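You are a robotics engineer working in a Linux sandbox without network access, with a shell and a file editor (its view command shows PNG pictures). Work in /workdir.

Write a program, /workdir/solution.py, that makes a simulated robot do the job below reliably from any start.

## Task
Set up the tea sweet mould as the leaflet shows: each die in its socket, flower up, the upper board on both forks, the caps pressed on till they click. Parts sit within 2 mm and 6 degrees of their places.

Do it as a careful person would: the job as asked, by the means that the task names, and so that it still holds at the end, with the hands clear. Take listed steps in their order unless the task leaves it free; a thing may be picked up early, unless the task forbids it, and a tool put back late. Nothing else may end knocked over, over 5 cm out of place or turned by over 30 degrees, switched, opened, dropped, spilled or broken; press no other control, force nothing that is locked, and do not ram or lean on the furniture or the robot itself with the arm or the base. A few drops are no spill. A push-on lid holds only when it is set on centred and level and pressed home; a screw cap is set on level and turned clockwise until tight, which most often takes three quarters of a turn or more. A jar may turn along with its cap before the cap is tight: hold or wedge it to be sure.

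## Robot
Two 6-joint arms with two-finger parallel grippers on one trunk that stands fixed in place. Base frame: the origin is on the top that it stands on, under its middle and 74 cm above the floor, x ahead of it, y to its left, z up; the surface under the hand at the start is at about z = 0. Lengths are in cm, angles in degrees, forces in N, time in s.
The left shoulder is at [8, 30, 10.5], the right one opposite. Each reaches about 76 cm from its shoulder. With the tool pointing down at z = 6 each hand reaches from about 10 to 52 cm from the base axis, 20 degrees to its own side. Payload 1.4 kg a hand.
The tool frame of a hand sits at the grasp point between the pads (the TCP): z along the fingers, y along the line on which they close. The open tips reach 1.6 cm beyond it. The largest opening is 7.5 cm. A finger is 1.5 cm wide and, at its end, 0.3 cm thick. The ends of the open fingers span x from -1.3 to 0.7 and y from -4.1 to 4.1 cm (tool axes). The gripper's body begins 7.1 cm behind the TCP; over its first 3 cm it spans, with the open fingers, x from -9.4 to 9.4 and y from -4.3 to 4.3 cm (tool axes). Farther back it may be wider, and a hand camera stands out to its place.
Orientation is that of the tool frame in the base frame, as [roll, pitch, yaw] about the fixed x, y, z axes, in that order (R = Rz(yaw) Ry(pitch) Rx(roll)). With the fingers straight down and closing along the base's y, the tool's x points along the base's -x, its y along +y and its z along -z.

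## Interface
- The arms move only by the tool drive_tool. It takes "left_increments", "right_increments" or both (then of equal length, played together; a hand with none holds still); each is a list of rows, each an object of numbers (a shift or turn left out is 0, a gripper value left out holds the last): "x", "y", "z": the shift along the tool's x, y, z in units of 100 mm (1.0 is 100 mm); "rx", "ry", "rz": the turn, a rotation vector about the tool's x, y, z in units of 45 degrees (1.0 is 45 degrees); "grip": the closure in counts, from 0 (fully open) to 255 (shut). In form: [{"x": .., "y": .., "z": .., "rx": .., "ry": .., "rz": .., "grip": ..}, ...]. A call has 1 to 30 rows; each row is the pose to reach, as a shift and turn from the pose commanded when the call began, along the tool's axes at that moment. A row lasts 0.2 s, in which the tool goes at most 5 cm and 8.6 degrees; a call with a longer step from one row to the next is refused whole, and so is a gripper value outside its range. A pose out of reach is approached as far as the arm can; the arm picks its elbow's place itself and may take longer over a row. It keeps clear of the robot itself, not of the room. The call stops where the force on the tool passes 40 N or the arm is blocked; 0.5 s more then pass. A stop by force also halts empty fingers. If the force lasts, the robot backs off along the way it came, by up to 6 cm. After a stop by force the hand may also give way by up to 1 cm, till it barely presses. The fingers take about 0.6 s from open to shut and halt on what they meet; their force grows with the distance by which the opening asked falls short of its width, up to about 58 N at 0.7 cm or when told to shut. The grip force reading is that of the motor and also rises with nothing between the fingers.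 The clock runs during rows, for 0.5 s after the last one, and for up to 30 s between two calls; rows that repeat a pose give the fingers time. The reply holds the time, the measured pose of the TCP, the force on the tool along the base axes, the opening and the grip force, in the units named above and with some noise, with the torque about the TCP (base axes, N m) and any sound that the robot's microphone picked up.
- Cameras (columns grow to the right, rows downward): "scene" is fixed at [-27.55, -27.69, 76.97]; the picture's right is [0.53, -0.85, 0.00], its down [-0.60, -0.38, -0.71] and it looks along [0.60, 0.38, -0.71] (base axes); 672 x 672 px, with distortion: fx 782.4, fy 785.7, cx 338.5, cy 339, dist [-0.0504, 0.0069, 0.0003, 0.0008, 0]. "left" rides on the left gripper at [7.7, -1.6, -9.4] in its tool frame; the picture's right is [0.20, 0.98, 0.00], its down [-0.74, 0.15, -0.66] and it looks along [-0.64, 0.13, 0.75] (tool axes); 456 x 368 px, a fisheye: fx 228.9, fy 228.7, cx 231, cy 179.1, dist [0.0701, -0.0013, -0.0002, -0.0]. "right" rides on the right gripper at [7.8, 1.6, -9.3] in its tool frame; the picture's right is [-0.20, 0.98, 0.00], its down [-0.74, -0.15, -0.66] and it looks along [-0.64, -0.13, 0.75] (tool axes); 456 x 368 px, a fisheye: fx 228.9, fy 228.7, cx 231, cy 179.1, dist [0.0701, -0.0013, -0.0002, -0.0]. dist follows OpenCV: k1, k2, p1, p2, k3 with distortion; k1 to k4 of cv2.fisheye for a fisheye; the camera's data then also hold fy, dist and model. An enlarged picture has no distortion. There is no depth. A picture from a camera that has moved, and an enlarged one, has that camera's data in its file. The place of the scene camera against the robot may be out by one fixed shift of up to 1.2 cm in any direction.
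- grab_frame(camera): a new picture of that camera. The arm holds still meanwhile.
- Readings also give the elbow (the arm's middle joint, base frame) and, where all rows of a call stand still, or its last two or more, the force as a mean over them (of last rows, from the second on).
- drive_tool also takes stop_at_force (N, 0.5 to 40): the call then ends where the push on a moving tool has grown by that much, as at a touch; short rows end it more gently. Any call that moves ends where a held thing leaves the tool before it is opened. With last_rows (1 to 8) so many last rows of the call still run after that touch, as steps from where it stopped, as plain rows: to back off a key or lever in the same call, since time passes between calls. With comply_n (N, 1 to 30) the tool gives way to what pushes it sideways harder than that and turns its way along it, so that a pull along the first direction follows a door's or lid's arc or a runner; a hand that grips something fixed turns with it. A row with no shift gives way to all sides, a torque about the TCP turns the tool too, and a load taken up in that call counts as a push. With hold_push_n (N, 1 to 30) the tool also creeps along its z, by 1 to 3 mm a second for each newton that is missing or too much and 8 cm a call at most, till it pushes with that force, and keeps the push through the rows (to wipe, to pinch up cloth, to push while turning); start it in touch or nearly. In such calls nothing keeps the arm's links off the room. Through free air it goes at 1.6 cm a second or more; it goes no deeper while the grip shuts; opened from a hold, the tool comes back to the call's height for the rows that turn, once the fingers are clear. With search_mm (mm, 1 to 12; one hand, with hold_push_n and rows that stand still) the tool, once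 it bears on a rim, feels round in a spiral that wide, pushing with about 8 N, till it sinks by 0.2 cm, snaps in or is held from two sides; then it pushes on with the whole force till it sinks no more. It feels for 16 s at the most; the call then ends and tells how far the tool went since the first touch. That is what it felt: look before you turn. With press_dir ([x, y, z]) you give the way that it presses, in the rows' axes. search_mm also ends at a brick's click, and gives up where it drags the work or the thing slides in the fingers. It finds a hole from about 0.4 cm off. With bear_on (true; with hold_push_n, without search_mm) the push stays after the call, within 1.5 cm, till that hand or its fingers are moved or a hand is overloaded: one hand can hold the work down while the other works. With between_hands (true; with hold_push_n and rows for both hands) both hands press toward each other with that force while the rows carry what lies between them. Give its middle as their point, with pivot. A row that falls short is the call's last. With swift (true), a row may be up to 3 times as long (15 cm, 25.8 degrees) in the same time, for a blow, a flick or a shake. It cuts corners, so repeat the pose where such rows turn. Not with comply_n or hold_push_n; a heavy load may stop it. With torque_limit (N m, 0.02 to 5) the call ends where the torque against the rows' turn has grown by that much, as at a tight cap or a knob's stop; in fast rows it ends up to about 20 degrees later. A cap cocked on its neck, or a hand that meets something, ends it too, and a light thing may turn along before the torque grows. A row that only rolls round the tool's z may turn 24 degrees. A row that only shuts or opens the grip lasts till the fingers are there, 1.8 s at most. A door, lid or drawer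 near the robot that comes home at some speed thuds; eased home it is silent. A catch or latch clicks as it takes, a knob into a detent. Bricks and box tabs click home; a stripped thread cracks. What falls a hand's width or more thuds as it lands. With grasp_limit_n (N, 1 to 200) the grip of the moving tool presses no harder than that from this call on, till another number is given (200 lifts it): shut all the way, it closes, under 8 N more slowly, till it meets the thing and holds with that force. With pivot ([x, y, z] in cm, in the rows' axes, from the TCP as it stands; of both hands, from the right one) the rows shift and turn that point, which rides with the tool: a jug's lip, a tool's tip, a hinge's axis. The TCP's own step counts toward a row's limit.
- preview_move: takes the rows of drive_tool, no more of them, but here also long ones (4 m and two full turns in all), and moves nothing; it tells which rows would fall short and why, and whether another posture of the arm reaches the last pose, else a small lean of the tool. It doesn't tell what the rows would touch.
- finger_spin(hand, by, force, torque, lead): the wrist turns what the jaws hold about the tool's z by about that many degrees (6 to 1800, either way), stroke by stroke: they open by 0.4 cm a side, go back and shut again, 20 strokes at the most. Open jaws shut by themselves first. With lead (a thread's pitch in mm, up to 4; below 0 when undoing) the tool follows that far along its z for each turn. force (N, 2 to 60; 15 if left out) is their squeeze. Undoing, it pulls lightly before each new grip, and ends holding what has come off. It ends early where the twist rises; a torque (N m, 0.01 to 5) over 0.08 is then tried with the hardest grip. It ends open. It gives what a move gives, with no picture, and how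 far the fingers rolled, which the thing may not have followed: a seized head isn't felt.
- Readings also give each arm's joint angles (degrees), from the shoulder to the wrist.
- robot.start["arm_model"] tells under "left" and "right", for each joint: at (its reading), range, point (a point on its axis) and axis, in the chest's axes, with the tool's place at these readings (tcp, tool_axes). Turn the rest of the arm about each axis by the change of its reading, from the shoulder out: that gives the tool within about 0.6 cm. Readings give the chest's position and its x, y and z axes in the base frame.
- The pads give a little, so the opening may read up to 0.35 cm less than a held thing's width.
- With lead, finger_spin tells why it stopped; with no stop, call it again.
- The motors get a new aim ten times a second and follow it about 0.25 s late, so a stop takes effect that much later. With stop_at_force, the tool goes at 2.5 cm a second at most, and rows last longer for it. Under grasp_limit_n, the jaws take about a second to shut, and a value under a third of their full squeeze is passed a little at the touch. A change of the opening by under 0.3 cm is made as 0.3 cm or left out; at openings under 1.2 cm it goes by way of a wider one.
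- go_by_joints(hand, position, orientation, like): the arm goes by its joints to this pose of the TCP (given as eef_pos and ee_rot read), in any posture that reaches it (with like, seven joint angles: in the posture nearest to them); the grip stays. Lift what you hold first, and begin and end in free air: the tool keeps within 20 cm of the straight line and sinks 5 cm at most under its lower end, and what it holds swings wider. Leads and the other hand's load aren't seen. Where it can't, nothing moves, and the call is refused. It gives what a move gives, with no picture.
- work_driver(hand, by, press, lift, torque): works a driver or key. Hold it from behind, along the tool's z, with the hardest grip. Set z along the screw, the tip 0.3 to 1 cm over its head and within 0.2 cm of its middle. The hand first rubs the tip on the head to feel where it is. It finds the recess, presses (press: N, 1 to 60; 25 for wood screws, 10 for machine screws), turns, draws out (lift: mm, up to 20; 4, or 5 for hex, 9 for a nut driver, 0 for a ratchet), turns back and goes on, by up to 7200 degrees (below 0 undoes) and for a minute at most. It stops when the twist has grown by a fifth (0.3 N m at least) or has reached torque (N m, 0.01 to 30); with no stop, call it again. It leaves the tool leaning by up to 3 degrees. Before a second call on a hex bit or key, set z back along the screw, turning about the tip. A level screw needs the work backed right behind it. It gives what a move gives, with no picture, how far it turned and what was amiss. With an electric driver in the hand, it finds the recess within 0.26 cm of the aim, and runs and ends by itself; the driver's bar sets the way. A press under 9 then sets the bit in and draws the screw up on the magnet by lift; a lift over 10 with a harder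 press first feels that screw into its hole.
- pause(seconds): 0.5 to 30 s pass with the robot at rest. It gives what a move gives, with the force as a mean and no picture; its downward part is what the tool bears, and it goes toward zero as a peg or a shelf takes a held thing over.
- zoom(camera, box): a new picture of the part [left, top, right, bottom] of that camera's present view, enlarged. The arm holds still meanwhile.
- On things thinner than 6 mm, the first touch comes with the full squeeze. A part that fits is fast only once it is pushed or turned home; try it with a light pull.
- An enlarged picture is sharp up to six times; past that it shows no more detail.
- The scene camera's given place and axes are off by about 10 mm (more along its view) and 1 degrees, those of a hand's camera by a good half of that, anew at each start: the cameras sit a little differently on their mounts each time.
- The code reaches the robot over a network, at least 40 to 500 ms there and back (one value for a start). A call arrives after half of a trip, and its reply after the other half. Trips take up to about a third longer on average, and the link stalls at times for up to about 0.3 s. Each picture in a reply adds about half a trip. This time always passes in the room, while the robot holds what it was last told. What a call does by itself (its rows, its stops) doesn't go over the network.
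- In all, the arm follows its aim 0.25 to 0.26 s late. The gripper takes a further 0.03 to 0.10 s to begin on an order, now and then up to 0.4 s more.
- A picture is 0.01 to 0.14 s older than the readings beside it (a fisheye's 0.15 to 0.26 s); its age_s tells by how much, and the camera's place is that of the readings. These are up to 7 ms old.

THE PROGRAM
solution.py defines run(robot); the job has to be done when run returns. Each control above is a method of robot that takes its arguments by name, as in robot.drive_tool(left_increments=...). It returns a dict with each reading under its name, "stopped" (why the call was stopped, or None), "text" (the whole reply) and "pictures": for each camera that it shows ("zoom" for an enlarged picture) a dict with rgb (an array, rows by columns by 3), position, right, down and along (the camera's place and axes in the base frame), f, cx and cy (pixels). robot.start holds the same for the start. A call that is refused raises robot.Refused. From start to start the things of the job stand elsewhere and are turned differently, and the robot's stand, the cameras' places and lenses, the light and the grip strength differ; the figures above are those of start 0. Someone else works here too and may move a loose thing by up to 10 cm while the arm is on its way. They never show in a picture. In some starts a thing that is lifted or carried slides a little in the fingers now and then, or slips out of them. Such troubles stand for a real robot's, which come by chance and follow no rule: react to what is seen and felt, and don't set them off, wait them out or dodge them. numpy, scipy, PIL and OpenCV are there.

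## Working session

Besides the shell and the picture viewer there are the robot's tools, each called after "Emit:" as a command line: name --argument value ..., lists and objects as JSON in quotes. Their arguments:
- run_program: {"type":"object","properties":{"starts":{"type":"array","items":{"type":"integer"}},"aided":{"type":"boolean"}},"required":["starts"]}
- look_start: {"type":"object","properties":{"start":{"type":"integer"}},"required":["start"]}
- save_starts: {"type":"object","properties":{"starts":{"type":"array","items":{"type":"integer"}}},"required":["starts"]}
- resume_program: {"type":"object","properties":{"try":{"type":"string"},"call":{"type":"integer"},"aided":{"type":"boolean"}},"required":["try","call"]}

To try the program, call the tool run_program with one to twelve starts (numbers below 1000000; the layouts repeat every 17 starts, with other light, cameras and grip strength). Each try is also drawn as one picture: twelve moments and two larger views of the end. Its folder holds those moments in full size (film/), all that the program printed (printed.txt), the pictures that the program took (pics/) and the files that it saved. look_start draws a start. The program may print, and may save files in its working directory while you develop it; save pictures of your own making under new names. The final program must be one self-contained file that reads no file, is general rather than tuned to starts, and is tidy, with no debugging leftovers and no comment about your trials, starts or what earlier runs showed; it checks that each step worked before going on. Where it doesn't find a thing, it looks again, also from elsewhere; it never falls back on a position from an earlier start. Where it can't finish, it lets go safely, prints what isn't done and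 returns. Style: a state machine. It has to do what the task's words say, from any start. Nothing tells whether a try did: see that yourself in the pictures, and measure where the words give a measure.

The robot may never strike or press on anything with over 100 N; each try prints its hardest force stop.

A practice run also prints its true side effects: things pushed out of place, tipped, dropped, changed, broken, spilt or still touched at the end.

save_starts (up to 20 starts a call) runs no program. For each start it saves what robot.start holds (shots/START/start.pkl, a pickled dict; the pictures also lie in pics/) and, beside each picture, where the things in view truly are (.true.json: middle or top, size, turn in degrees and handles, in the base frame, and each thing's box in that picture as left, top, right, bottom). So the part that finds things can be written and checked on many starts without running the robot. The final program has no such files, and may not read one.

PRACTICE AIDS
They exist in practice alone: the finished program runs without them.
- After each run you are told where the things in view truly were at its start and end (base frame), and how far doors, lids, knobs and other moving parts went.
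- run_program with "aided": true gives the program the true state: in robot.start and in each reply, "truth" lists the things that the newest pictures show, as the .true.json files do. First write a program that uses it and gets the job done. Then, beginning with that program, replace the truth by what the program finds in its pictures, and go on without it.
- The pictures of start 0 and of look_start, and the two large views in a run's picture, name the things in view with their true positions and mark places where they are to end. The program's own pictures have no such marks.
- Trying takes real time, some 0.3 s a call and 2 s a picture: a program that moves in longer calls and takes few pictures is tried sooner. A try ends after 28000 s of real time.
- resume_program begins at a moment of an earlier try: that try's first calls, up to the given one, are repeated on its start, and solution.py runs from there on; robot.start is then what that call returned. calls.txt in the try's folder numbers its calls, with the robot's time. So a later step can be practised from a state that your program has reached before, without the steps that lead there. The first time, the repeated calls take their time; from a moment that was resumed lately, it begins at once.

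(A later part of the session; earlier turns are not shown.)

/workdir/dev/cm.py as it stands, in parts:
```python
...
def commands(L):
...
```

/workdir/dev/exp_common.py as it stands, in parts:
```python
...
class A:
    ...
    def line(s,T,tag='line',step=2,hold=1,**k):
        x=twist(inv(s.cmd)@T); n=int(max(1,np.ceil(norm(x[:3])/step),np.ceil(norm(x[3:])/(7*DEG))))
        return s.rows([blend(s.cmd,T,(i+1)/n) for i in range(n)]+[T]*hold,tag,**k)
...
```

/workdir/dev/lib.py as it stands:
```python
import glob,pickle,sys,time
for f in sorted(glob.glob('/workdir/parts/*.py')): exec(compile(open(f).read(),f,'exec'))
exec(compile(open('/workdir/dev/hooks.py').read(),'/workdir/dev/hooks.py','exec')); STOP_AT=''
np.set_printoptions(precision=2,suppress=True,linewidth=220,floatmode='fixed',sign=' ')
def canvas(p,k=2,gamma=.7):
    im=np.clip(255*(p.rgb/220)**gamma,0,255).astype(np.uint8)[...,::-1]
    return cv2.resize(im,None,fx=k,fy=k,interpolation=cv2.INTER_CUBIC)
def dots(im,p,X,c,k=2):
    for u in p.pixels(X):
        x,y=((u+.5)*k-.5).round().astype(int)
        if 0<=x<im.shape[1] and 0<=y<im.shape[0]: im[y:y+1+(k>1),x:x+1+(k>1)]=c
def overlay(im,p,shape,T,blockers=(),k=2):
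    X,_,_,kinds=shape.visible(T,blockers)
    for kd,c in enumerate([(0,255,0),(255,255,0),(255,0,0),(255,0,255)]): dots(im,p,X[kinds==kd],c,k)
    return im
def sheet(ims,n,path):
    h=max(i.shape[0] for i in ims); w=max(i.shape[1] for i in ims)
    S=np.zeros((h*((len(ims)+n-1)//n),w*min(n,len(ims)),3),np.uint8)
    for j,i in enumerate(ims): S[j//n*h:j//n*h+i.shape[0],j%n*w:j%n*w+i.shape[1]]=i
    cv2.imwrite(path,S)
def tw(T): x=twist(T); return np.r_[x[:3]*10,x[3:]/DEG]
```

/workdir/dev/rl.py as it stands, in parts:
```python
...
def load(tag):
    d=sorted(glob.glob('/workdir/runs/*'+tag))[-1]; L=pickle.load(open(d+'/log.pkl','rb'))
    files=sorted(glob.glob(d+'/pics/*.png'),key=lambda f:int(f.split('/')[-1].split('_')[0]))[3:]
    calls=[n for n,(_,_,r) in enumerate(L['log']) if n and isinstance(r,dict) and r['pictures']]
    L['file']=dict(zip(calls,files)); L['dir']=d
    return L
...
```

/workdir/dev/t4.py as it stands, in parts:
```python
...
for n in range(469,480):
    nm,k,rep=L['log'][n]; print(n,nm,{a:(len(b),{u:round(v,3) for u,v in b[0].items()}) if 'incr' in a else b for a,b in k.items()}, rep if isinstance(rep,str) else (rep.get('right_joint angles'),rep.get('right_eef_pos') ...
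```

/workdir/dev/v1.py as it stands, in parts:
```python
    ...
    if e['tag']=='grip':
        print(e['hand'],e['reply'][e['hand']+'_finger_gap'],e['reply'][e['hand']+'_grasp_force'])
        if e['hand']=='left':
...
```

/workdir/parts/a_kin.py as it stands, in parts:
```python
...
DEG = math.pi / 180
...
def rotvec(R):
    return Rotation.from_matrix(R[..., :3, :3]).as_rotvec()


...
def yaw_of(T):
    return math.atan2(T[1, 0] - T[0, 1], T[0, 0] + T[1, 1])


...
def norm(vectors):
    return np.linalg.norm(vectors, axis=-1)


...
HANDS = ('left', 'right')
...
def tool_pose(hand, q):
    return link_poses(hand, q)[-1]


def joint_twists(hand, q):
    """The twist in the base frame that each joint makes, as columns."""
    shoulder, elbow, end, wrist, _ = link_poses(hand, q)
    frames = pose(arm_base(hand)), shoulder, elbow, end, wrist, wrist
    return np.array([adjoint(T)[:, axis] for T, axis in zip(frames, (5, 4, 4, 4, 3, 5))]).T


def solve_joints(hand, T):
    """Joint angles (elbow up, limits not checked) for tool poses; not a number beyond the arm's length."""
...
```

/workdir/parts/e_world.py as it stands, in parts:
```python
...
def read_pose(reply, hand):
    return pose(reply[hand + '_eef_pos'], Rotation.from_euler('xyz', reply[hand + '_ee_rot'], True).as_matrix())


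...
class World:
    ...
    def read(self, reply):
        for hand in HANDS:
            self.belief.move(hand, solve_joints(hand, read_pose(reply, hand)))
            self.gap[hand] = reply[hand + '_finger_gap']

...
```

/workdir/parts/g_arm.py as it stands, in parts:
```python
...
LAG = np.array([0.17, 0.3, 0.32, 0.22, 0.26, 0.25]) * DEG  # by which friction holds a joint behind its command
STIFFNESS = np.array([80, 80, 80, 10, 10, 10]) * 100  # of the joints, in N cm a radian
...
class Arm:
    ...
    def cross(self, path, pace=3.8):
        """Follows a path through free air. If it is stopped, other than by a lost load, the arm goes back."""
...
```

View /tmp/a.png

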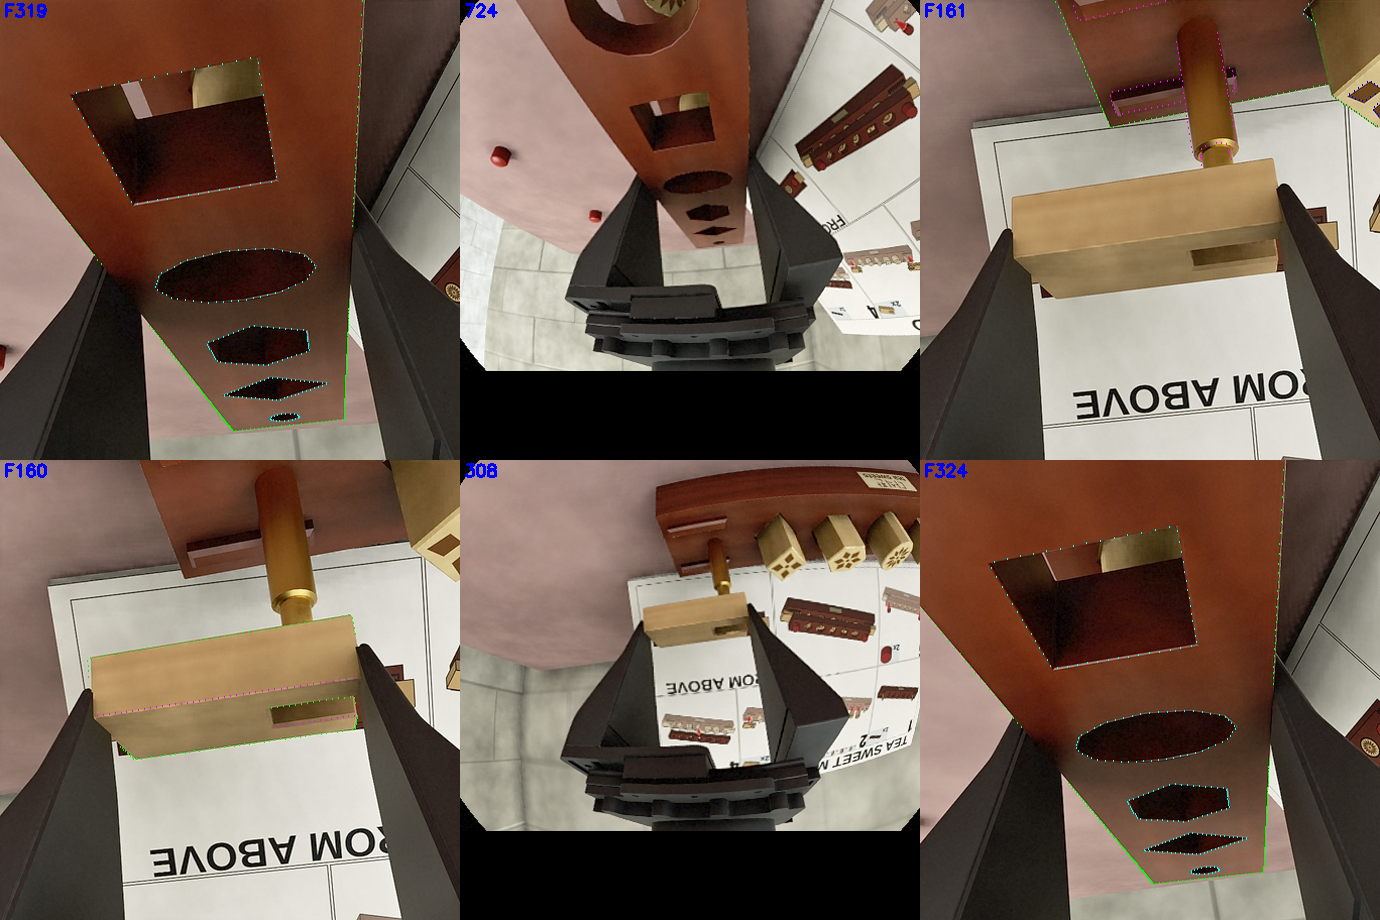

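```bash
cd /workdir/dev && python - <<'E'
from cm import *
np.set_printoptions(precision=2,suppress=True)
L=pickle.load(open('/workdir/runs/018_start32/log.pkl','rb'))
for n,h,R,rep,bad in commands(L):
    if 699<=n<=750:
        T=read_pose(rep,h); print(n,T[:3,3],'dp',R[-1][:3,3]-T[:3,3],rep[h+'_contact_force'],rep[h+'_moment'])
for n,s,P in L['states']:
    if 690<n<760: print(n,s,P['lower board'][:3,3],yaw_of(P['lower board'])/DEG,P['upper board'][:3,3],rotvec(P['upper board'])/DEG)
E
cd ..; for s in 1 4 5 15 19 24 25 27 28 31 32 33; do echo -n "$s: "; ./n $s | awk '/PLAN upper/{p=1;print $0} p&&/STATE insert/{q=1} q&&/track lower/{a++} q&&/track upper/{b++} q&&/INSERTED|WIGGLED/{print "     ",$0} q&&/STATE release|SETBACK/{print "      lower",a,"upper",b; exit}'; done
```

```text
699 [ 34.85 -21.31   3.98] dp [-0.10 -0.19  0.02] [0.0, -0.7, -0.3] [0.03, -0.01, 0.04]
700 [ 34.95 -21.47   4.01] dp [ 0.11 -0.15  0.13] [-0.8, 1.1, -0.4] [-0.01, -0.03, -0.05]
701 [ 34.99 -21.49   3.99] dp [ 0.07 -0.13  0.15] [-1.2, -0.7, 0.6] [0.13, -0.07, 0.0]
702 [ 34.52 -21.60   7.83] dp [ 0.54  0.10  0.94] [0.1, 0.4, -3.3] [0.0, -0.04, -0.05]
705 [ 48.64 -10.31  13.63] dp [ 0.31 -0.01  0.85] [-2.0, -1.2, -3.6] [0.05, -0.08, -0.02]
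708 [ 48.82 -10.05  12.99] dp [ 0.19  0.05  1.37] [1.4, 0.8, -2.0] [0.02, -0.03, 0.0]
709 [ 48.74 -10.16  13.34] dp [ 0.36 -0.03  1.38] [2.1, 1.4, -2.2] [0.0, -0.03, 0.0]
710 [ 48.87 -10.31  13.47] dp [ 0.42  0.04  1.04] [0.1, -0.2, -3.0] [0.02, -0.06, -0.05]
711 [ 48.98 -10.23  13.46] dp [ 0.38 -0.01  0.91] [-1.0, -1.2, -3.7] [0.0, -0.02, -0.01]
714 [ 48.91 -10.31  13.26] dp [ 0.36 -0.20  0.96] [-1.3, -0.9, -2.7] [0.03, 0.01, -0.02]
717 [ 49.00 -10.31  12.72] dp [ 0.26 -0.06  0.48] [3.7, 2.2, 2.8] [0.04, 0.14, -0.12]
718 [ 48.85 -10.24  12.69] dp [ 0.34 -0.11 -0.13] [1.9, 1.0, 1.5] [0.04, 0.16, 0.02]
719 [ 48.72 -10.27  12.75] dp [ 0.20  0.01  0.57] [-3.2, -0.5, -2.4] [-0.06, -0.15, 0.04]
720 [ 48.69 -10.13  12.88] dp [ 0.28  0.11  1.00] [-0.4, -0.9, -3.6] [0.05, -0.07, 0.01]
721 [ 48.79 -10.24  13.31] dp [ 0.37 -0.11  1.49] [-0.8, -0.9, -3.7] [0.05, -0.04, -0.02]
722 [ 48.93 -10.16  13.26] dp [ 0.26 -0.05  1.24] [2.8, 1.1, -2.2] [0.0, -0.02, 0.01]
723 [ 48.93 -10.40  13.37] dp [ 0.35 -0.11  1.30] [-1.6, -0.6, -4.2] [0.02, -0.05, -0.01]
726 [ 48.83 -10.28  12.78] dp [ 0.29  0.16  0.48] [6.0, 3.4, 1.7] [0.12, 0.22, 0.06]
727 [ 48.85 -10.13  12.59] dp [ 0.24  0.22 -0.53] [-3.3, -1.0, 1.4] [0.0, -0.06, -0.1]
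728 [ 48.91 -10.24  12.56] dp [ 0.25  0.17 -1.03] [-0.3, 0.2, 4.7] [-0.07, 0.1, -0.04]
729 [ 48.96 -10.27  12.48] dp [ 0.21 -0.01 -1.45] [-3.2, -1.5, 3.4] [-0.04, -0.03, 0.0]
732 [ 48.98 -10.30  12.45] dp [ 0.03 -0.08 -1.87] [-3.3, -1.1, 5.1] [-0.06, -0.04, -0.04]
733 [ 49.04 -10.33  12.42] dp [ 0.06  0.01 -2.17] [-2.6, -0.6, 7.0] [-0.03, 0.06, -0.02]
734 [ 48.89 -10.13  12.42] dp [ 0.01 -0.05 -2.52] [0.5, 0.3, 10.5] [0.03, 0.34, 0.0]
735 [ 48.92 -10.14  12.36] dp [-0.25 -0.15 -2.82] [-3.0, -1.8, 8.0] [0.01, 0.16, 0.02]
738 [ 48.90 -10.10  12.36] dp [-0.31 -0.21 -2.90] [-2.0, -2.2, 7.9] [0.02, 0.16, 0.05]
739 [ 48.86 -10.08  12.37] dp [-0.34 -0.30 -2.99] [-2.0, -0.6, 7.5] [0.09, 0.18, 0.04]
740 [ 48.86 -10.09  12.36] dp [-0.31 -0.48 -3.01] [-4.5, -3.0, 8.2] [0.05, 0.24, 0.06]
741 [ 48.91 -10.23  12.39] dp [-0.35 -0.53 -3.06] [-0.6, 0.2, 9.6] [-0.05, 0.22, 0.05]
744 [ 48.68 -10.31  12.25] dp [-0.15 -0.48 -5.78] [-4.4, -2.2, 16.5] [0.04, 0.44, 0.02]
747 [ 48.77 -10.36  12.24] dp [-0.24 -0.43 -5.77] [-4.5, -0.1, 19.4] [-0.04, 0.42, -0.01]
750 [ 48.40 -10.57  12.94] dp [ 0.49  0.02  0.48] [1.2, 1.8, -0.8] [0.03, 0.02, -0.02]
697 take [ 49.10 -12.71  -0.05] -37.84261402104557 [ 35.04 -23.48  -0.03] [ -0.08  -0.04 -45.70]
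704 carry [ 49.11 -12.71  -0.05] -37.82815552716811 [ 34.51 -23.72   3.94] [ -1.39   1.09 -45.80]
707 insert [ 49.11 -12.71  -0.05] -37.828165359807734 [ 48.84 -12.93   9.53] [ -0.94   1.19 -38.46]
1: 312 482s PLAN upper board right 1.40 upper board 10.03
      358 554s INSERTED upper board [-1.5 -0.0 0.8 -0.2 0.4 -0.3]
      lower  upper 5
4: 415 627s PLAN upper board right 1.36 upper board 19.96
      444 664s INSERTED upper board [-1.2 -0.4 0.7 -0.1 0.3 -0.1]
      lower  upper 3
5: 290 392s PLAN upper board left 1.00 upper board 15.03
      332 446s INSERTED upper board [0.5 0.6 0.5 0.2 -0.3 -0.1]
      lower  upper 5
15: 566 735s PLAN upper board right 1.90 upper board 15.04
      608 782s INSERTED upper board [1.5 1.0 4.0 0.6 1.6 0.1]
      611 787s WIGGLED upper board [2.1 0.8 -0.7 0.2 0.8 0.1]
      lower  upper 6
19: 388 491s PLAN upper board right 3.86 upper board 4.95
422 530s PLAN upper board left 7.52 upper board 24.98
      463 580s INSERTED upper board [0.4 0.8 1.8 -0.1 -0.0 0.3]
      lower  upper 4
24: 365 448s PLAN upper board right 1.87 upper board 14.96
      394 488s INSERTED upper board [-0.1 -0.3 0.1 0.1 0.0 -0.1]
      lower  upper 3
25: 322 458s PLAN upper board left 1.98 upper board 20.05
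      374 526s INSERTED upper board [0.6 -0.2 0.9 0.0 -0.2 0.2]
      lower  upper 6
27: 353 480s PLAN upper board left 1.83 upper board 15.01
      387 525s INSERTED upper board [-0.6 -0.8 1.4 -0.4 0.4 0.0]
      lower  upper 4
28: 335 531s PLAN upper board left 3.72 upper board 15.04
      377 593s INSERTED upper board [-0.6 0.2 0.3 0.2 -0.1 0.2]
      lower  upper 4
31: 299 390s PLAN upper board right 0.76 upper board 10.00
      345 450s INSERTED upper board [-0.0 -0.4 -0.3 0.3 -0.1 0.0]
      lower  upper 5
32: 689 998s PLAN upper board right 2.20 upper board 20.04
      746 1070s INSERTED upper board [-0.6 -0.7 26.9 2.7 -0.0 0.0]
      749 1076s WIGGLED upper board [-0.2 -0.3 27.0 2.6 0.0 0.0]
      lower  upper 13
33: 315 525s PLAN upper board left 1.20 upper board 14.98
      368 607s INSERTED upper board [-0.2 -1.1 -0.3 -0.2 -0.2 -0.1]
      lower  upper 6
```

```bash
cd /workdir/dev && cat lib.py | head -40; cat rf.py; sed -n 1,200p ../parts/b_shapes.py
```

```text
import glob,pickle,sys,time
for f in sorted(glob.glob('/workdir/parts/*.py')): exec(compile(open(f).read(),f,'exec'))
exec(compile(open('/workdir/dev/hooks.py').read(),'/workdir/dev/hooks.py','exec')); STOP_AT=''
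np.set_printoptions(precision=2,suppress=True,linewidth=220,floatmode='fixed',sign=' ')
def canvas(p,k=2,gamma=.7):
    im=np.clip(255*(p.rgb/220)**gamma,0,255).astype(np.uint8)[...,::-1]
    return cv2.resize(im,None,fx=k,fy=k,interpolation=cv2.INTER_CUBIC)
def dots(im,p,X,c,k=2):
    for u in p.pixels(X):
        x,y=((u+.5)*k-.5).round().astype(int)
        if 0<=x<im.shape[1] and 0<=y<im.shape[0]: im[y:y+1+(k>1),x:x+1+(k>1)]=c
def overlay(im,p,shape,T,blockers=(),k=2):
    X,_,_,kinds=shape.visible(T,blockers)
    for kd,c in enumerate([(0,255,0),(255,255,0),(255,0,0),(255,0,255)]): dots(im,p,X[kinds==kd],c,k)
    return im
def sheet(ims,n,path):
    h=max(i.shape[0] for i in ims); w=max(i.shape[1] for i in ims)
    S=np.zeros((h*((len(ims)+n-1)//n),w*min(n,len(ims)),3),np.uint8)
    for j,i in enumerate(ims): S[j//n*h:j//n*h+i.shape[0],j%n*w:j%n*w+i.shape[1]]=i
    cv2.imwrite(path,S)
def tw(T): x=twist(T); return np.r_[x[:3]*10,x[3:]/DEG]
"""rf.py RUN PATTERN : redo logged 'track' fits with the present code"""
from lib import *
from rl import *
import re
def redo(L,r,**k):
    P=[Picture(data(L,int(c.split('_')[0])),r['table']) for c in r['calls']]
    sh=Assembly(SHAPES['lower'],[(SHAPES[a],b) for a,b in r['parts']]) if r.get('parts') else SHAPES[r['kind']]
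    f=Fit(sh,P,r['guess'],r['doubt'],r['blockers'],r['backdrop'],k.get('lenience',r.get('lenience',0.5*(sh.colour!='yellow'))))
    if k.get('search'): f.search(.4)
    return f.refine()
if __name__=='__main__':
  for tag in sys.argv[2:]:
    L=load(tag); out=[]
    for r in L['refit']:
        if re.search(sys.argv[1],r['line']): out.append('%s>%.0f'%(re.search(r' q0\.(\d\d)',r['line'])[1],100*redo(L,r).quality))
    print(tag,' '.join(out))
# ---------------------------------------------------------------- shapes

BODY, RIM, PAINT, DETAIL, PART = range(5)  # kinds of edges
UP = np.array([0.0, 0.0, 1.0])


def polygon(corners, half_x, half_y=None):
    angles = np.arange(corners) * 2 * math.pi / corners
    return np.c_[half_x * np.cos(angles), (half_y or half_x) * np.sin(angles)]


def rectangle(x0, x1, y0, y1):
    return np.array([(x0, y0), (x1, y0), (x1, y1), (x0, y1)], float)


def side_normals(outline):
    return unit((np.roll(outline, -1, 0) - outline)[:, ::-1] * [1, -1])


def ring(outline, z, grow=0.0):
    """An anticlockwise outline at height z, its sides moved outward by grow."""
    after = side_normals(outline)
    before = np.roll(after, 1, 0)
    mitre = (after + before) / (1 + (after * before).sum(1, keepdims=True))
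    return np.c_[outline + grow * mitre, np.full(len(outline), float(z))]


def prism(outline, z0, z1):
    return np.vstack([ring(outline, z0), ring(outline, z1)])


def convex(points):
    """The faces of the points' convex hull, as rows (normal, offset); inside is negative."""
    faces = ConvexHull(points).equations
    return faces[np.unique(faces.round(4) + 0.0, axis=0, return_index=True)[1]]


def place_solids(solids, T, grow=0.0):
    back = inv(T)
    return [faces @ back - [0, 0, 0, grow] for faces in solids]


def hidden(points, eye, solids):
    """Which of the points the solids hide from the eye. One that holds the eye hides nothing."""
    result = np.zeros(len(points), bool)
    for faces in solids:
        at_eye = (faces[:, :3] @ eye + faces[:, 3])[:, None]
        if at_eye.max() < 0:
            continue
        slope = faces[:, :3] @ (points - eye).T
        crossing = -at_eye / np.where(slope == 0, 1e-12, slope)
        enter = np.where(slope < 0, crossing, 0).max(0)
        leave = np.where(slope >= 0, crossing, 1).min(0)
        result |= np.maximum(enter, 0) < np.minimum(leave, 1)
    return result


class Body:
    """The room that something takes: convex solids that hide what is behind, and boxes to keep clear of."""

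    def __init__(self, *blocks):
        self.solids, self.hulls, self.boxes = [], [], []
        for block in blocks:
            self.add_block(*block)

    def add_solid(self, points):
        self.solids.append(convex(points))
        self.hulls.append(points)

    def add_box(self, x0, x1, y0, y1, z0, z1, rounding=0.0, frame=np.eye(4)):
        low, high = np.array([x0, y0, z0]), np.array([x1, y1, z1])
        self.boxes.append((frame @ pose((low + high) / 2), (high - low) / 2, rounding))

    def add_block(self, x0, x1, y0, y1, z0, z1, rounding=0.0, frame=np.eye(4)):
        self.add_solid(apply(frame, prism(rectangle(x0, x1, y0, y1), z0, z1)))
        self.add_box(x0, x1, y0, y1, z0, z1, rounding, frame)


class Shape(Body):
    """A kind of thing: points along its edges, and how it may lie and be gripped. Its origin is under its middle."""

    def __init__(self, colour, outline, height, turns=1, spacing=0.14):
        super().__init__()
        self.colour, self.outline, self.height, self.spacing = colour, outline, height, spacing
        self.middle = UP * height / 2
        self.radius = norm(ring(outline, height / 2)).max()
        self.skin = np.vstack([np.linspace(a, b, math.ceil(norm(b - a) / 1.2), endpoint=False)
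                               for points in (ring(outline, 0), ring(outline, height))
                               for a, b in zip(points, np.roll(points, -1, 0))])
        self.symmetries = turn('z', np.arange(turns) * 2 * math.pi / turns)
        self.edges = np.zeros((0, 5, 3))  # point, direction, outward, and the normals of both faces
        self.kinds = np.zeros(0, int)
        self.rests = [np.eye(4)]
        self.grasps = []  # tool pose, width, cost

    def add_rest(self, rotation, height):
        """A way to lie on the table, with the middle at this height."""
        self.rests.append(shift(z=height) @ rotation @ pose(-self.middle))

    def add_grasps(self, point, heading, width, tilts, cost=0.0, aside=0.0):
        """Grasps with the pads on both sides of the point, tilted about the line on which they close.

        They are shifted by aside toward the side from which the hand comes.
        """
        for tilt in np.array(tilts) * DEG:
            lean = np.clip(math.sin(tilt) / 0.6, -1, 1)
            tool = pose(point) @ turn('z', heading) @ shift(-aside * lean) @ turn('y', math.pi - tilt)
            self.grasps.append((tool @ shift(z=-PAD - 0.3 * abs(lean)), width, cost))

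    def add_edge(self, a, b, face_a, face_b, kind, outward=None):
        count = max(1, round(norm(b - a) / self.spacing))
        rows = np.empty((count, 5, 3))
        rows[:, 0] = a + (np.arange(count)[:, None] + 0.5) / count * (b - a)
        rows[:, 1:] = unit(b - a), face_a + face_b if outward is None else outward, face_a, face_b
        self.edges = np.vstack([self.edges, rows])
        self.kinds = np.r_[self.kinds, [kind] * count]

    def add_loft(self, rings, kind=BODY, first=0):
        """The edges of a body whose sections are the rings, from the bottom up."""
        bands = [unit(np.cross(np.roll(low, -1, 0) - low, high - low)) for low, high in zip(rings, rings[1:])]
        faces = [np.tile(-UP, (len(rings[0]), 1))] + bands + [np.tile(UP, (len(rings[0]), 1))]
        for level, points in enumerate(rings):
            for i in range(len(points)):
                if level >= first:
                    self.add_edge(points[i - 1], points[i], faces[level][i - 1], faces[level + 1][i - 1], kind)
                if level:
                    self.add_edge(rings[level - 1][i], points[i], faces[level][i - 1], faces[level][i], kind)

    def add_patch(self, outline, z, kind, grow=0.0):
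        """The border of a dark patch or a hole in a top face."""
        points = ring(outline, z, grow)
        for a, b, normal in zip(points, np.roll(points, -1, 0), side_normals(outline)):
            self.add_edge(a, b, UP, UP, kind, np.r_[normal, 0])

    def visible(self, T, blockers=(), backdrop=()):
        """Points, directions, outward normals and kinds of the edges that a camera sees of the shape at T.

        The backdrop is what has the shape's own colour, so that an outline in front of it is faint.
        """
        eye = inv(T)[:3, 3]
        points, along, outward, face_a, face_b = self.edges.transpose(1, 0, 2)
        sight = unit(eye - points)
        front_a, front_b = (face_a * sight).sum(1), (face_b * sight).sum(1)
        fold = (face_a * face_b).sum(1)
        outline = (front_a > 0) != (front_b > 0)
        inner = (np.minimum(front_a, front_b) > 0.15) & ((fold < 0.3) | (fold > 0.9999))
        chosen = np.flatnonzero(outline | inner)
        chosen = chosen[~hidden(points[chosen], eye, place_solids(self.solids, np.eye(4), -0.03))]
        chosen = chosen[~hidden(apply(T, points[chosen]), np.zeros(3), blockers)]
        across = unit(np.cross(along[chosen], sight[chosen]))
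        across *= np.sign((across * outward[chosen]).sum(1, keepdims=True))
        seen = apply(T, points[chosen])
        faint = inner[chosen] | hidden(9 * seen, np.zeros(3), backdrop)
        kinds = np.where(faint & (self.kinds[chosen] == BODY), DETAIL, self.kinds[chosen])
        return seen, along[chosen] @ T[:3, :3].T, across @ T[:3, :3].T, kinds


class Assembly(Shape):
    """A shape with others fixed to it, each given with its pose."""

    def __init__(self, base, parts):
        super().__init__(base.colour, base.outline, base.height, spacing=base.spacing)
        self.parts = [(base, np.eye(4)), *parts]

    def visible(self, T, blockers=(), backdrop=()):
        solids = [place_solids(shape.solids, T @ place, -0.03) for shape, place in self.parts]
        found = []
        for i, (shape, place) in enumerate(self.parts):
            others = [(self.parts[j][0].colour, solid) for j in range(len(solids)) if j != i for solid in solids[j]]
            *edges, kinds = shape.visible(T @ place, [*(solid for _, solid in others), *blockers],
                                          [solid for colour, solid in others if colour == shape.colour])
            found.append((*edges, np.where((kinds == BODY) & (shape.colour != self.colour), PART, kinds)))
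        return tuple(np.concatenate(column) for column in zip(*found))


OPEN, SHUT = 7.5, 1.0
PAD = 0.55  # the middle of what the fingertips hold lies this far beyond the TCP
DIE_HEIGHT = 4.0
BOARD_TOP = 3.6
SOCKET_FLOOR = 2.6
FORK_HEIGHT = 1.6
FORK_X = 15.85
UPPER_HEIGHT = 2.4
UPPER_Z = BOARD_TOP + FORK_HEIGHT
CAP_Z = UPPER_Z + UPPER_HEIGHT
CAP_HEIGHT = 2.1
POST_X = 14.3
POST_TOP = 8.65

# outline, place along the board, turns that leave it the same, petals, half sizes of the flower
DIES = {
    'round': (polygon(16, 1.6), -9.6, 16, 16, (1.3, 1.3)),
    'square': (rectangle(-1.3, 1.3, -1.3, 1.3), -4.8, 4, 4, (1.05, 1.05)),
    'oval': (polygon(12, 1.2, 1.9), 0.0, 2, 10, (0.9, 1.47)),
    'hexagonal': (polygon(6, 1.7), 4.8, 6, 6, (1.18, 1.18)),
    'diamond': (polygon(4, 1.5, 2.0), 9.6, 2, 4, (1.11, 1.48)),
}


def die_shape(kind):
```

```bash
cd /workdir/dev && sed -n 200,351p ../parts/b_shapes.py
```

```text
def die_shape(kind):
    outline, _, turns, petals, size = DIES[kind]
    shape = Shape('yellow', outline, DIE_HEIGHT, turns)
    rings = [ring(outline, 0, -0.1), ring(outline, 0.1), ring(outline, DIE_HEIGHT - 0.1),
             ring(outline, DIE_HEIGHT, -0.1)]
    shape.add_loft(rings)
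    shape.add_solid(np.vstack(rings))
    x, y = outline.max(0)
    shape.add_box(-x, x, -y, y, 0, DIE_HEIGHT, 0 if kind == 'square' else 1.1)
    half = min(0.305, 0.48 * math.tan(math.pi / petals))
    petal = np.array([(0.21, 0), (0.57, -half), (1, 0), (0.57, half)])
    for i in range(petals):
        shape.add_patch(petal @ turn('z', 2 * math.pi * i / petals)[:2, :2].T * size, DIE_HEIGHT, PAINT)
    normals = side_normals(outline)
    depths = (normals * outline).sum(1)
    for normal, depth in list(zip(normals, depths))[:len(outline) // turns]:
        heading = math.atan2(normal[1], normal[0])
        if depth > depths.min() + 0.01:
            continue
        shape.add_rest(turn('y', 90 * DEG) @ turn('z', -heading), depth)
        ways = [(heading + 90 * DEG, 2 * depth, 0.0)]
        if kind in ('oval', 'hexagonal'):
            ways.append((heading, np.ptp(outline @ (-normal[1], normal[0])), 1.0 if kind == 'oval' else 4.0))
        for way, width, cost in ways:
            for z, extra in ((2.7, 0.0), (1.4, 1.0)):
                shape.add_grasps(UP * z, way, width, range(-180, 180, 5), cost + extra)
                shape.add_grasps(UP * z, way, width, np.r_[-150:-29:10, 30:151:10], cost + extra + 1.5, 0.55)
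    shape.add_rest(turn('y', math.pi), DIE_HEIGHT / 2)
    return shape


def fork_shape():
    outline = np.array([(3.1, -1.7), (3.1, 1.7), (-3.1, 1.7), (-3.1, 0.65), (-0.95, 0.65),
                        (-0.95, -0.65), (-3.1, -0.65), (-3.1, -1.7)])
    shape = Shape('yellow', outline, FORK_HEIGHT)
    shape.add_loft([ring(outline, 0.04), ring(outline, FORK_HEIGHT - 0.04)])
    for box in ((-0.95, 3.1, -1.7, 1.7), (-3.1, 3.1, 0.65, 1.7), (-3.1, 3.1, -1.7, -0.65)):
        shape.add_solid(prism(rectangle(*box), 0.04, FORK_HEIGHT - 0.04))
    shape.add_box(-3.1, 3.1, -1.7, 1.7, 0, FORK_HEIGHT)
    for heading in (0, math.pi):
        shape.add_grasps((0.9, 0, FORK_HEIGHT), heading, 3.4, range(-40, 55, 5))
        for prong in (-1.15, 1.15):
            shape.add_grasps((0, prong, FORK_HEIGHT), heading + 90 * DEG, 6.2, range(-40, 55, 5), 3.0)
    return shape


def cap_shape():
    profile = ((1.24, 0), (1.3, 0.06), (1.3, 1.7), (1.1, 1.9), (0.6, 2.05), (0.1, CAP_HEIGHT))
    shape = Shape('red', polygon(12, 1.3), CAP_HEIGHT, 24)
    shape.add_loft([ring(polygon(32, r), z) for r, z in profile])
    shape.add_solid(np.vstack([ring(polygon(16, r), z) for r, z in profile]))
    shape.add_box(-1.3, 1.3, -1.3, 1.3, 0, CAP_HEIGHT, 1.3)
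    shape.add_rest(turn('y', 90 * DEG), 1.3)
    shape.add_rest(turn('y', math.pi), CAP_HEIGHT / 2)
    shape.add_grasps(UP * 1.2, 0, 2.6, range(-120, 125, 5))
    shape.add_grasps(UP * 0.85, 0, 2.6, range(125, 240, 5))
    return shape


def upper_shape():
    outline = rectangle(-16, 16, -2.8, 2.8)
    shape = Shape('wood', outline, UPPER_HEIGHT, spacing=0.2)
    shape.add_loft([ring(outline, 0), ring(outline, UPPER_HEIGHT)])
    shape.add_block(-16, 16, -2.8, 2.8, 0, UPPER_HEIGHT)
    for hole, x, *_ in DIES.values():
        shape.add_patch(hole + (x, 0), UPPER_HEIGHT, RIM, 0.08)
    for x in (-POST_X, POST_X):
        shape.add_patch(polygon(10, 0.7) + (x, 0), UPPER_HEIGHT, RIM)
    for x in range(-8, 9, 2):
        for heading in (0, math.pi):
            shape.add_grasps((x, 0, 1.3), heading, 5.6, range(-25, 45, 5), (x / 5) ** 2)
    return shape


def lower_shape():
    outline = rectangle(-17.8, 17.8, -3.6, 3.6)
    shape = Shape('wood', outline, BOARD_TOP, spacing=0.2)
    shape.add_loft([ring(outline, 0), ring(outline, BOARD_TOP)])
    shape.add_solid(prism(outline, 0, BOARD_TOP - 0.05))
    shape.add_box(-17.8, 17.8, -3.6, 3.6, 0, BOARD_TOP)
    for hole, x, *_ in DIES.values():
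        shape.add_patch(hole + (x, 0), BOARD_TOP, RIM, 0.17)
    profile = ((0.6, BOARD_TOP), (0.6, 7.35), (0.47, 7.5), (0.4, 7.51), (0.4, 8.4), (0.25, POST_TOP))
    for end in (-1, 1):
        x = end * POST_X
        post = [ring(polygon(16, r) + (x, 0), z) for r, z in profile]
        shape.add_loft(post, DETAIL, first=1)
        shape.add_solid(np.vstack(post[:2])[::2])
        shape.add_solid(np.vstack(post[3:])[::2])
        shape.add_box(x - 0.6, x + 0.6, -0.6, 0.6, 0, POST_TOP, 0.6)
        for side in (-1, 1):
            rail = rectangle(-2, 2, -0.41, 0.41) + (end * 15.35, side * 2.16)
            rings = [ring(rail, BOARD_TOP), ring(rail, BOARD_TOP + 0.25), ring(rail, BOARD_TOP + 0.4, -0.15)]
            shape.add_loft(rings, DETAIL)
            shape.add_solid(np.vstack(rings))
    return shape


def leaflet_shape():
    shape = Shape('white', rectangle(-21, 21, -9.65, 9.65), 26.5, spacing=0.5)
    sheet = rectangle(-21, 21, 0, 29.7)
    front = shift(y=-9.65) @ turn('x', 63 * DEG)
    shape.add_loft([apply(front, ring(sheet, z)) for z in (-0.1, 0)])
    shape.add_solid(np.vstack([ring(shape.outline, 0), apply(front, ring(sheet, 0))]))
    shape.add_box(-21.5, 21.5, 0, 30.5, -4, 0.4, frame=front)
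    shape.add_box(-21.5, 21.5, 0, 10, 0, 19)
    return shape


SHAPES = {kind: die_shape(kind) for kind in DIES}
SHAPES.update(fork=fork_shape(), cap=cap_shape(), upper=upper_shape(), lower=lower_shape(), leaflet=leaflet_shape())

# sections of a finger: z, from x, to x, from y, to y
FINGER = ((-3.84, -4.91, 0.77, 0.21, 1.56), (-1.61, -2.79, 0.75, 0.02, 0.66), (1.18, -0.6, 0.61, 0.0, 0.26))
FINGER_ROOM = ((-6.8, -9.3, 0.8, 0, 2.3), (-4.9, -9.3, 0.8, 0, 2.3), (-3.7, -5.3, 0.8, 0, 1.7),
               (-1.5, -3.1, 0.8, 0, 0.75), (1.5, -0.5, 0.7, 0, 0.3))


def finger_rings(sections, gap):
    """For each finger, its sections at this opening."""
    return [[ring(rectangle(x0, x1, *sorted((side * (gap / 2 + y0), side * (gap / 2 + y1)))), z)
             for z, x0, x1, y0, y1 in sections] for side in (-1, 1)]


def fingers_shape(gap):
    shape = Shape('black', rectangle(-4, 1, -4, 4), 1)
    for rings in finger_rings(FINGER, gap):
        shape.add_loft(rings, first=2)
    return shape


@functools.cache
def gripper_body(gap):
    body = Body((-9.3, 0.3, -4.3, 4.3, -8.6, -6.5), (-7.3, -1.5, -2.9, 2.9, -19, -8.6, 2.9),
                (-1.5, 9.8, -3.4, 3.4, -13.5, -10.9))
    body.add_box(-9.3, 0.8, -gap / 2 - 2.3, gap / 2 + 2.3, -6.8, 1.6)
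    for rings in finger_rings(FINGER_ROOM, gap):
        for pair in zip(rings, rings[1:]):
            body.add_solid(np.vstack(pair))
    return body


BRASS_AND_LABEL = Body((-2.8, 2.8, -3.7, -3.5, 0.3, 3.3),
                       *((x - 0.6, x + 0.6, -0.6, 0.6, BOARD_TOP, POST_TOP) for x in (-POST_X, POST_X)))
LINKS = (Body((-3.5, 3.5, -4, 4, -3.5, 30)), Body((-9.5, -2.5, -4, 4, -2, 28)), Body((-9.3, 3, -3.5, 3.5, -3, 10.7)))
LEAFLET_ROOM = Body((28, 95, -60, 60, 0, 27))  # where the leaflet may stand
BEHIND_LEAFLET = Body((-200, 200, 16, 100, 0, 150))  # the table ends there, so the arms keep out
ARM_FOOT = Body((-3.6, 3.6, -10, 10, 0, 2), (-4.5, 4.5, -4.5, 4.5, 0, 14, 4.5))
MAST = Body((-5, 5, -5, 5, 0, 6.5, 5), (-18.5, -13.5, -2.5, 2.5, 54, 68), (-16, -8, -7, 7, 63, 73))
MAST.add_block(-2.3, 2.3, -2.3, 2.3, 0, 53, 2.3, shift(z=5) @ turn('y', -17 * DEG))
```

```bash
cd /workdir/dev && python -c "import matplotlib; print(matplotlib.__version__)"; cat > lag.py <<'E'
from cm import *
def table(d):
    L=pickle.load(open(d+'/log.pkl','rb')); st=L['states']; out={h:[] for h in HANDS}
    last={}
    for n,h,R,rep,bad in commands(L):
        prev=next(L['log'][m][2] for m in range(n-1,-1,-1) if isinstance(L['log'][m][2],dict) and h+'_eef_pos' in L['log'][m][2])
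        q0=solve_joints(h,read_pose(prev,h)); q1=solve_joints(h,read_pose(rep,h)); c=solve_joints(h,np.array(R))
        s=[x[1] for x in st if x[0]<n][-1]
        out[h].append(dict(n=n,state=s,q0=q0,q1=q1,c=c,gap=rep[h+'_finger_gap'],gf=rep[h+'_grasp_force'],bad=bad,F=rep[h+'_contact_force']))
    return out
if __name__=='__main__':
    ims=[]
    for tag in sys.argv[1:]:
        s,h=tag.split(':'); T=table(sorted(glob.glob('/workdir/runs/*start'+s))[-1])[h]
        for j in range(6):
            im=np.full((220,220,3),255,np.uint8)
            for k in (-1,-.5,0,.5,1): cv2.line(im,(0,int(110-k*90)),(220,int(110-k*90)),(220,)*3); cv2.line(im,(int(110+k*70),0),(int(110+k*70),220),(220,)*3)
            for r in T:
                if r['gf']>5 and abs(r['gap']-5.6)<.3 or r['state'] in('press','recover','release') or norm(r['q1']-r['c'][-1])>2*DEG: continue
                x=np.clip((r['c'][-1,j]-r['q0'][j])/DEG,-1.5,1.5); y=(r['c'][-1,j]-r['q1'][j])/DEG
                cv2.circle(im,(int(110+70*x),int(110-90*y)),1,(0,0,200) if r['q1'][1]>25*DEG else (200,0,0),-1)
            cv2.putText(im,'%s J%d'%(tag,j+1),(3,14),0,.45,0); ims.append(im)
    sheet(ims,6,'/tmp/a.png')
E
python lag.py 31:right 32:right 1:right 25:left 24:right
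```

```text
Traceback (most recent call last):
  File "<string>", line 1, in <module>
    import matplotlib; print(matplotlib.__version__)
    ^^^^^^^^^^^^^^^^^
ModuleNotFoundError: No module named 'matplotlib'
```

View /tmp/a.png

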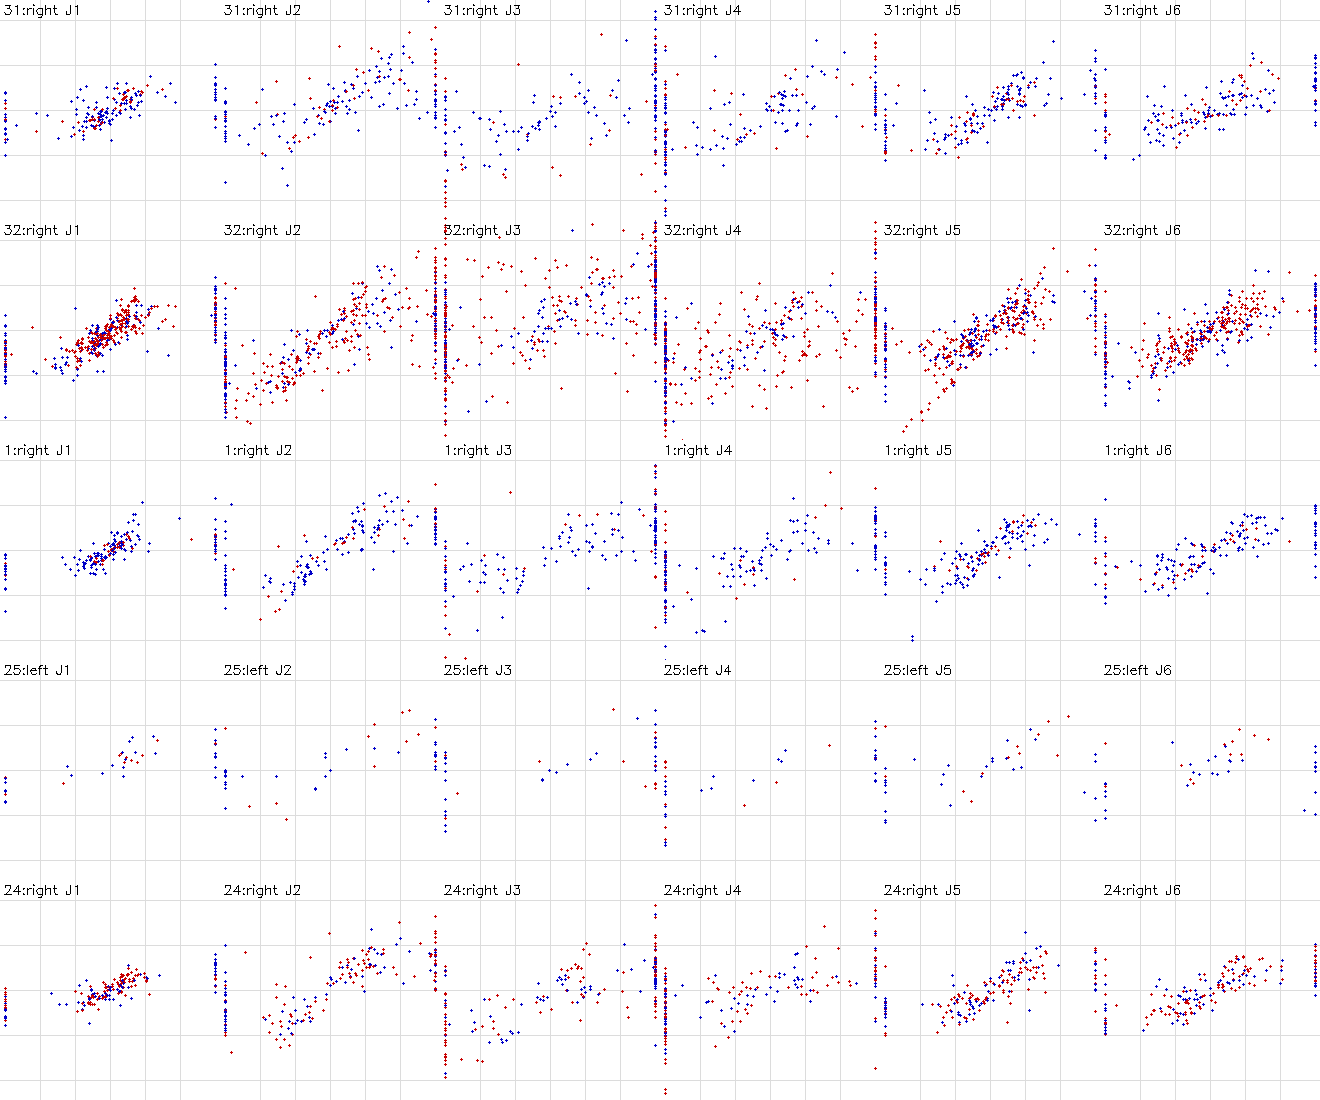

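```bash
cd /workdir/dev && cat > lag2.py <<'E'
from lag import *
D=[]
for d in sorted(glob.glob('/workdir/runs/018_*')):
    for h,T in table(d).items(): D.append(T)
pickle.dump(D,open('/tmp/lag.pkl','wb'))
E
python lag2.py; cat > lag3.py <<'E'
from lib import *
D=pickle.load(open('/tmp/lag.pkl','rb'))
def ev(alpha,k,soft=0):
    E=[];X=[]
    for T in D:
        b=np.zeros(6)
        for r in T:
            c=r['c']; d=LAG*k; q=r['q0'].copy()
            if abs(c[-1]-c[0]).max()<1e-6: continue
            for ci in c[1:]: q=np.clip(q,ci-b-d,ci-b+d)
            q=q+soft*(c[-1]-b-q)
            e=r['q1']-q
            heavy=r['gf']>5 and abs(r['gap']-5.6)<.3
            free=not heavy and abs(r['F'][2])<3 and r['state'] in('insert','take','approach','carry') and not r['bad']
            if free and r['state'] in('insert','take') and len(c)<=6:
                E.append(e/DEG); X.append(10*(tool_pose('left',r['q1'])-tool_pose('left',q))[:3,3])
            moved=abs(r['q1']-r['q0'])>0.05*DEG
            if free: b=b-alpha*e*moved
            else: b=b*0
    E=np.array(E);X=np.array(X)
    return np.mean(abs(E),0),np.mean(abs(X),0),len(E)
for soft in (0,.3):
  for k in (0.7,1,1.3,1.6):
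    for a in (0,.3,.6,1): print(soft,k,a,*ev(a,k,soft))
E
python lag3.py
```

```text
0 0.7 0 [ 0.08  0.21  0.34  0.26  0.13  0.11] [ 0.77  0.67  1.37] 745
0 0.7 0.3 [ 0.08  0.21  0.33  0.25  0.12  0.11] [ 0.63  0.58  1.24] 745
0 0.7 0.6 [ 0.08  0.21  0.34  0.25  0.12  0.12] [ 0.63  0.59  1.34] 745
0 0.7 1 [ 0.08  0.22  0.38  0.28  0.12  0.13] [ 0.69  0.64  1.55] 745
0 1 0 [ 0.09  0.19  0.34  0.26  0.13  0.11] [ 0.80  0.70  1.32] 745
0 1 0.3 [ 0.09  0.17  0.34  0.25  0.12  0.12] [ 0.70  0.66  1.17] 745
0 1 0.6 [ 0.09  0.18  0.37  0.26  0.13  0.13] [ 0.75  0.69  1.28] 745
0 1 1 [ 0.10  0.18  0.43  0.31  0.15  0.16] [ 0.85  0.79  1.54] 745
0 1.3 0 [ 0.10  0.18  0.37  0.27  0.15  0.14] [ 0.88  0.79  1.38] 745
0 1.3 0.3 [ 0.10  0.17  0.37  0.27  0.15  0.15] [ 0.84  0.81  1.29] 745
0 1.3 0.6 [ 0.11  0.18  0.42  0.29  0.17  0.18] [ 0.92  0.89  1.46] 745
0 1.3 1 [ 0.12  0.20  0.51  0.35  0.21  0.22] [ 1.08  1.02  1.82] 745
0 1.6 0 [ 0.11  0.19  0.40  0.28  0.18  0.17] [ 0.97  0.89  1.49] 745
0 1.6 0.3 [ 0.12  0.19  0.42  0.29  0.19  0.20] [ 0.99  0.95  1.48] 745
0 1.6 0.6 [ 0.13  0.21  0.47  0.32  0.21  0.22] [ 1.09  1.03  1.72] 745
0 1.6 1 [ 0.13  0.23  0.57  0.39  0.24  0.26] [ 1.22  1.14  2.08] 745
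0.3 0.7 0 [ 0.09  0.24  0.34  0.27  0.14  0.12] [ 0.79  0.70  1.48] 745
0.3 0.7 0.3 [ 0.08  0.25  0.33  0.25  0.14  0.13] [ 0.65  0.62  1.46] 745
0.3 0.7 0.6 [ 0.08  0.26  0.35  0.26  0.14  0.14] [ 0.65  0.62  1.56] 745
0.3 0.7 1 [ 0.08  0.27  0.37  0.28  0.15  0.15] [ 0.69  0.64  1.78] 745
0.3 1 0 [ 0.08  0.21  0.34  0.26  0.13  0.11] [ 0.76  0.65  1.35] 745
0.3 1 0.3 [ 0.07  0.21  0.33  0.25  0.12  0.11] [ 0.62  0.56  1.23] 745
0.3 1 0.6 [ 0.08  0.21  0.34  0.25  0.12  0.12] [ 0.62  0.57  1.32] 745
0.3 1 1 [ 0.08  0.22  0.38  0.28  0.12  0.13] [ 0.67  0.62  1.53] 745
0.3 1.3 0 [ 0.08  0.19  0.34  0.25  0.12  0.11] [ 0.75  0.65  1.28] 745
0.3 1.3 0.3 [ 0.08  0.18  0.33  0.25  0.11  0.11] [ 0.64  0.59  1.14] 745
0.3 1.3 0.6 [ 0.08  0.18  0.35  0.26  0.11  0.12] [ 0.67  0.61  1.23] 745
0.3 1.3 1 [ 0.09  0.19  0.41  0.29  0.13  0.14] [ 0.75  0.69  1.47] 745
0.3 1.6 0 [ 0.08  0.18  0.35  0.26  0.12  0.11] [ 0.78  0.67  1.26] 745
0.3 1.6 0.3 [ 0.08  0.16  0.35  0.25  0.12  0.12] [ 0.70  0.64  1.14] 745
0.3 1.6 0.6 [ 0.09  0.17  0.38  0.27  0.13  0.13] [ 0.75  0.69  1.27] 745
0.3 1.6 1 [ 0.10  0.18  0.45  0.31  0.15  0.17] [ 0.87  0.81  1.59] 745
```

```bash
cd /workdir/dev && cat > lag4.py <<'E'
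from cm import *
ims=[]
for tag in sys.argv[1:]:
    s,hand=tag.split(':'); L=pickle.load(open(sorted(glob.glob('/workdir/runs/*start'+s))[-1]+'/log.pkl','rb'))
    A=[];B=[];C=[]
    for n,h,R,rep,bad in commands(L):
        if h!=hand: continue
        T=read_pose(rep,h); q=solve_joints(h,T); F=np.array(rep[h+'_contact_force']); M=100*np.array(rep[h+'_moment'])
        tau=-np.r_[F,M+np.cross(T[:3,3],F)]@joint_twists(h,q)
        ja=np.array(rep[h+'_joint angles'])[[0,1,3,4,5,6]]-(0,0,0,0,90,0)
        A.append((solve_joints(h,R[-1])-q)/DEG); B.append(tau/STIFFNESS/DEG); C.append(ja-q/DEG)
    A,B,C=map(np.array,(A,B,C)); print(tag,'lead-leadF mad',np.median(abs(A-B),0),'joint reading - IK',np.median(abs(C),0))
    for j in range(6):
        im=np.full((220,220,3),255,np.uint8)
        for k in (-1,-.5,0,.5,1): cv2.line(im,(0,int(110-k*90)),(220,int(110-k*90)),(220,)*3); cv2.line(im,(int(110+k*90),0),(int(110+k*90),220),(220,)*3)
        for a,b in zip(A[:,j],B[:,j]): cv2.circle(im,(int(110+90*a),int(110-90*b)),1,(200,0,0),-1)
        cv2.putText(im,'%s J%d'%(tag,j+1),(3,14),0,.45,0); ims.append(im)
sheet(ims,6,'/tmp/a.png')
E
python lag4.py 32:right 1:right 24:right
```

```text
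32:right lead-leadF mad [ 0.21  0.40  0.43  2.24  0.44  0.33] joint reading - IK [ 0.02  0.04  0.06  0.06  0.03  0.04]
1:right lead-leadF mad [ 0.11  0.28  0.24  1.39  0.39  0.21] joint reading - IK [ 0.03  0.04  0.05  0.04  0.03  0.04]
24:right lead-leadF mad [ 0.15  0.30  0.27  1.44  0.44  0.24] joint reading - IK [ 0.03  0.04  0.05  0.05  0.03  0.03]
```

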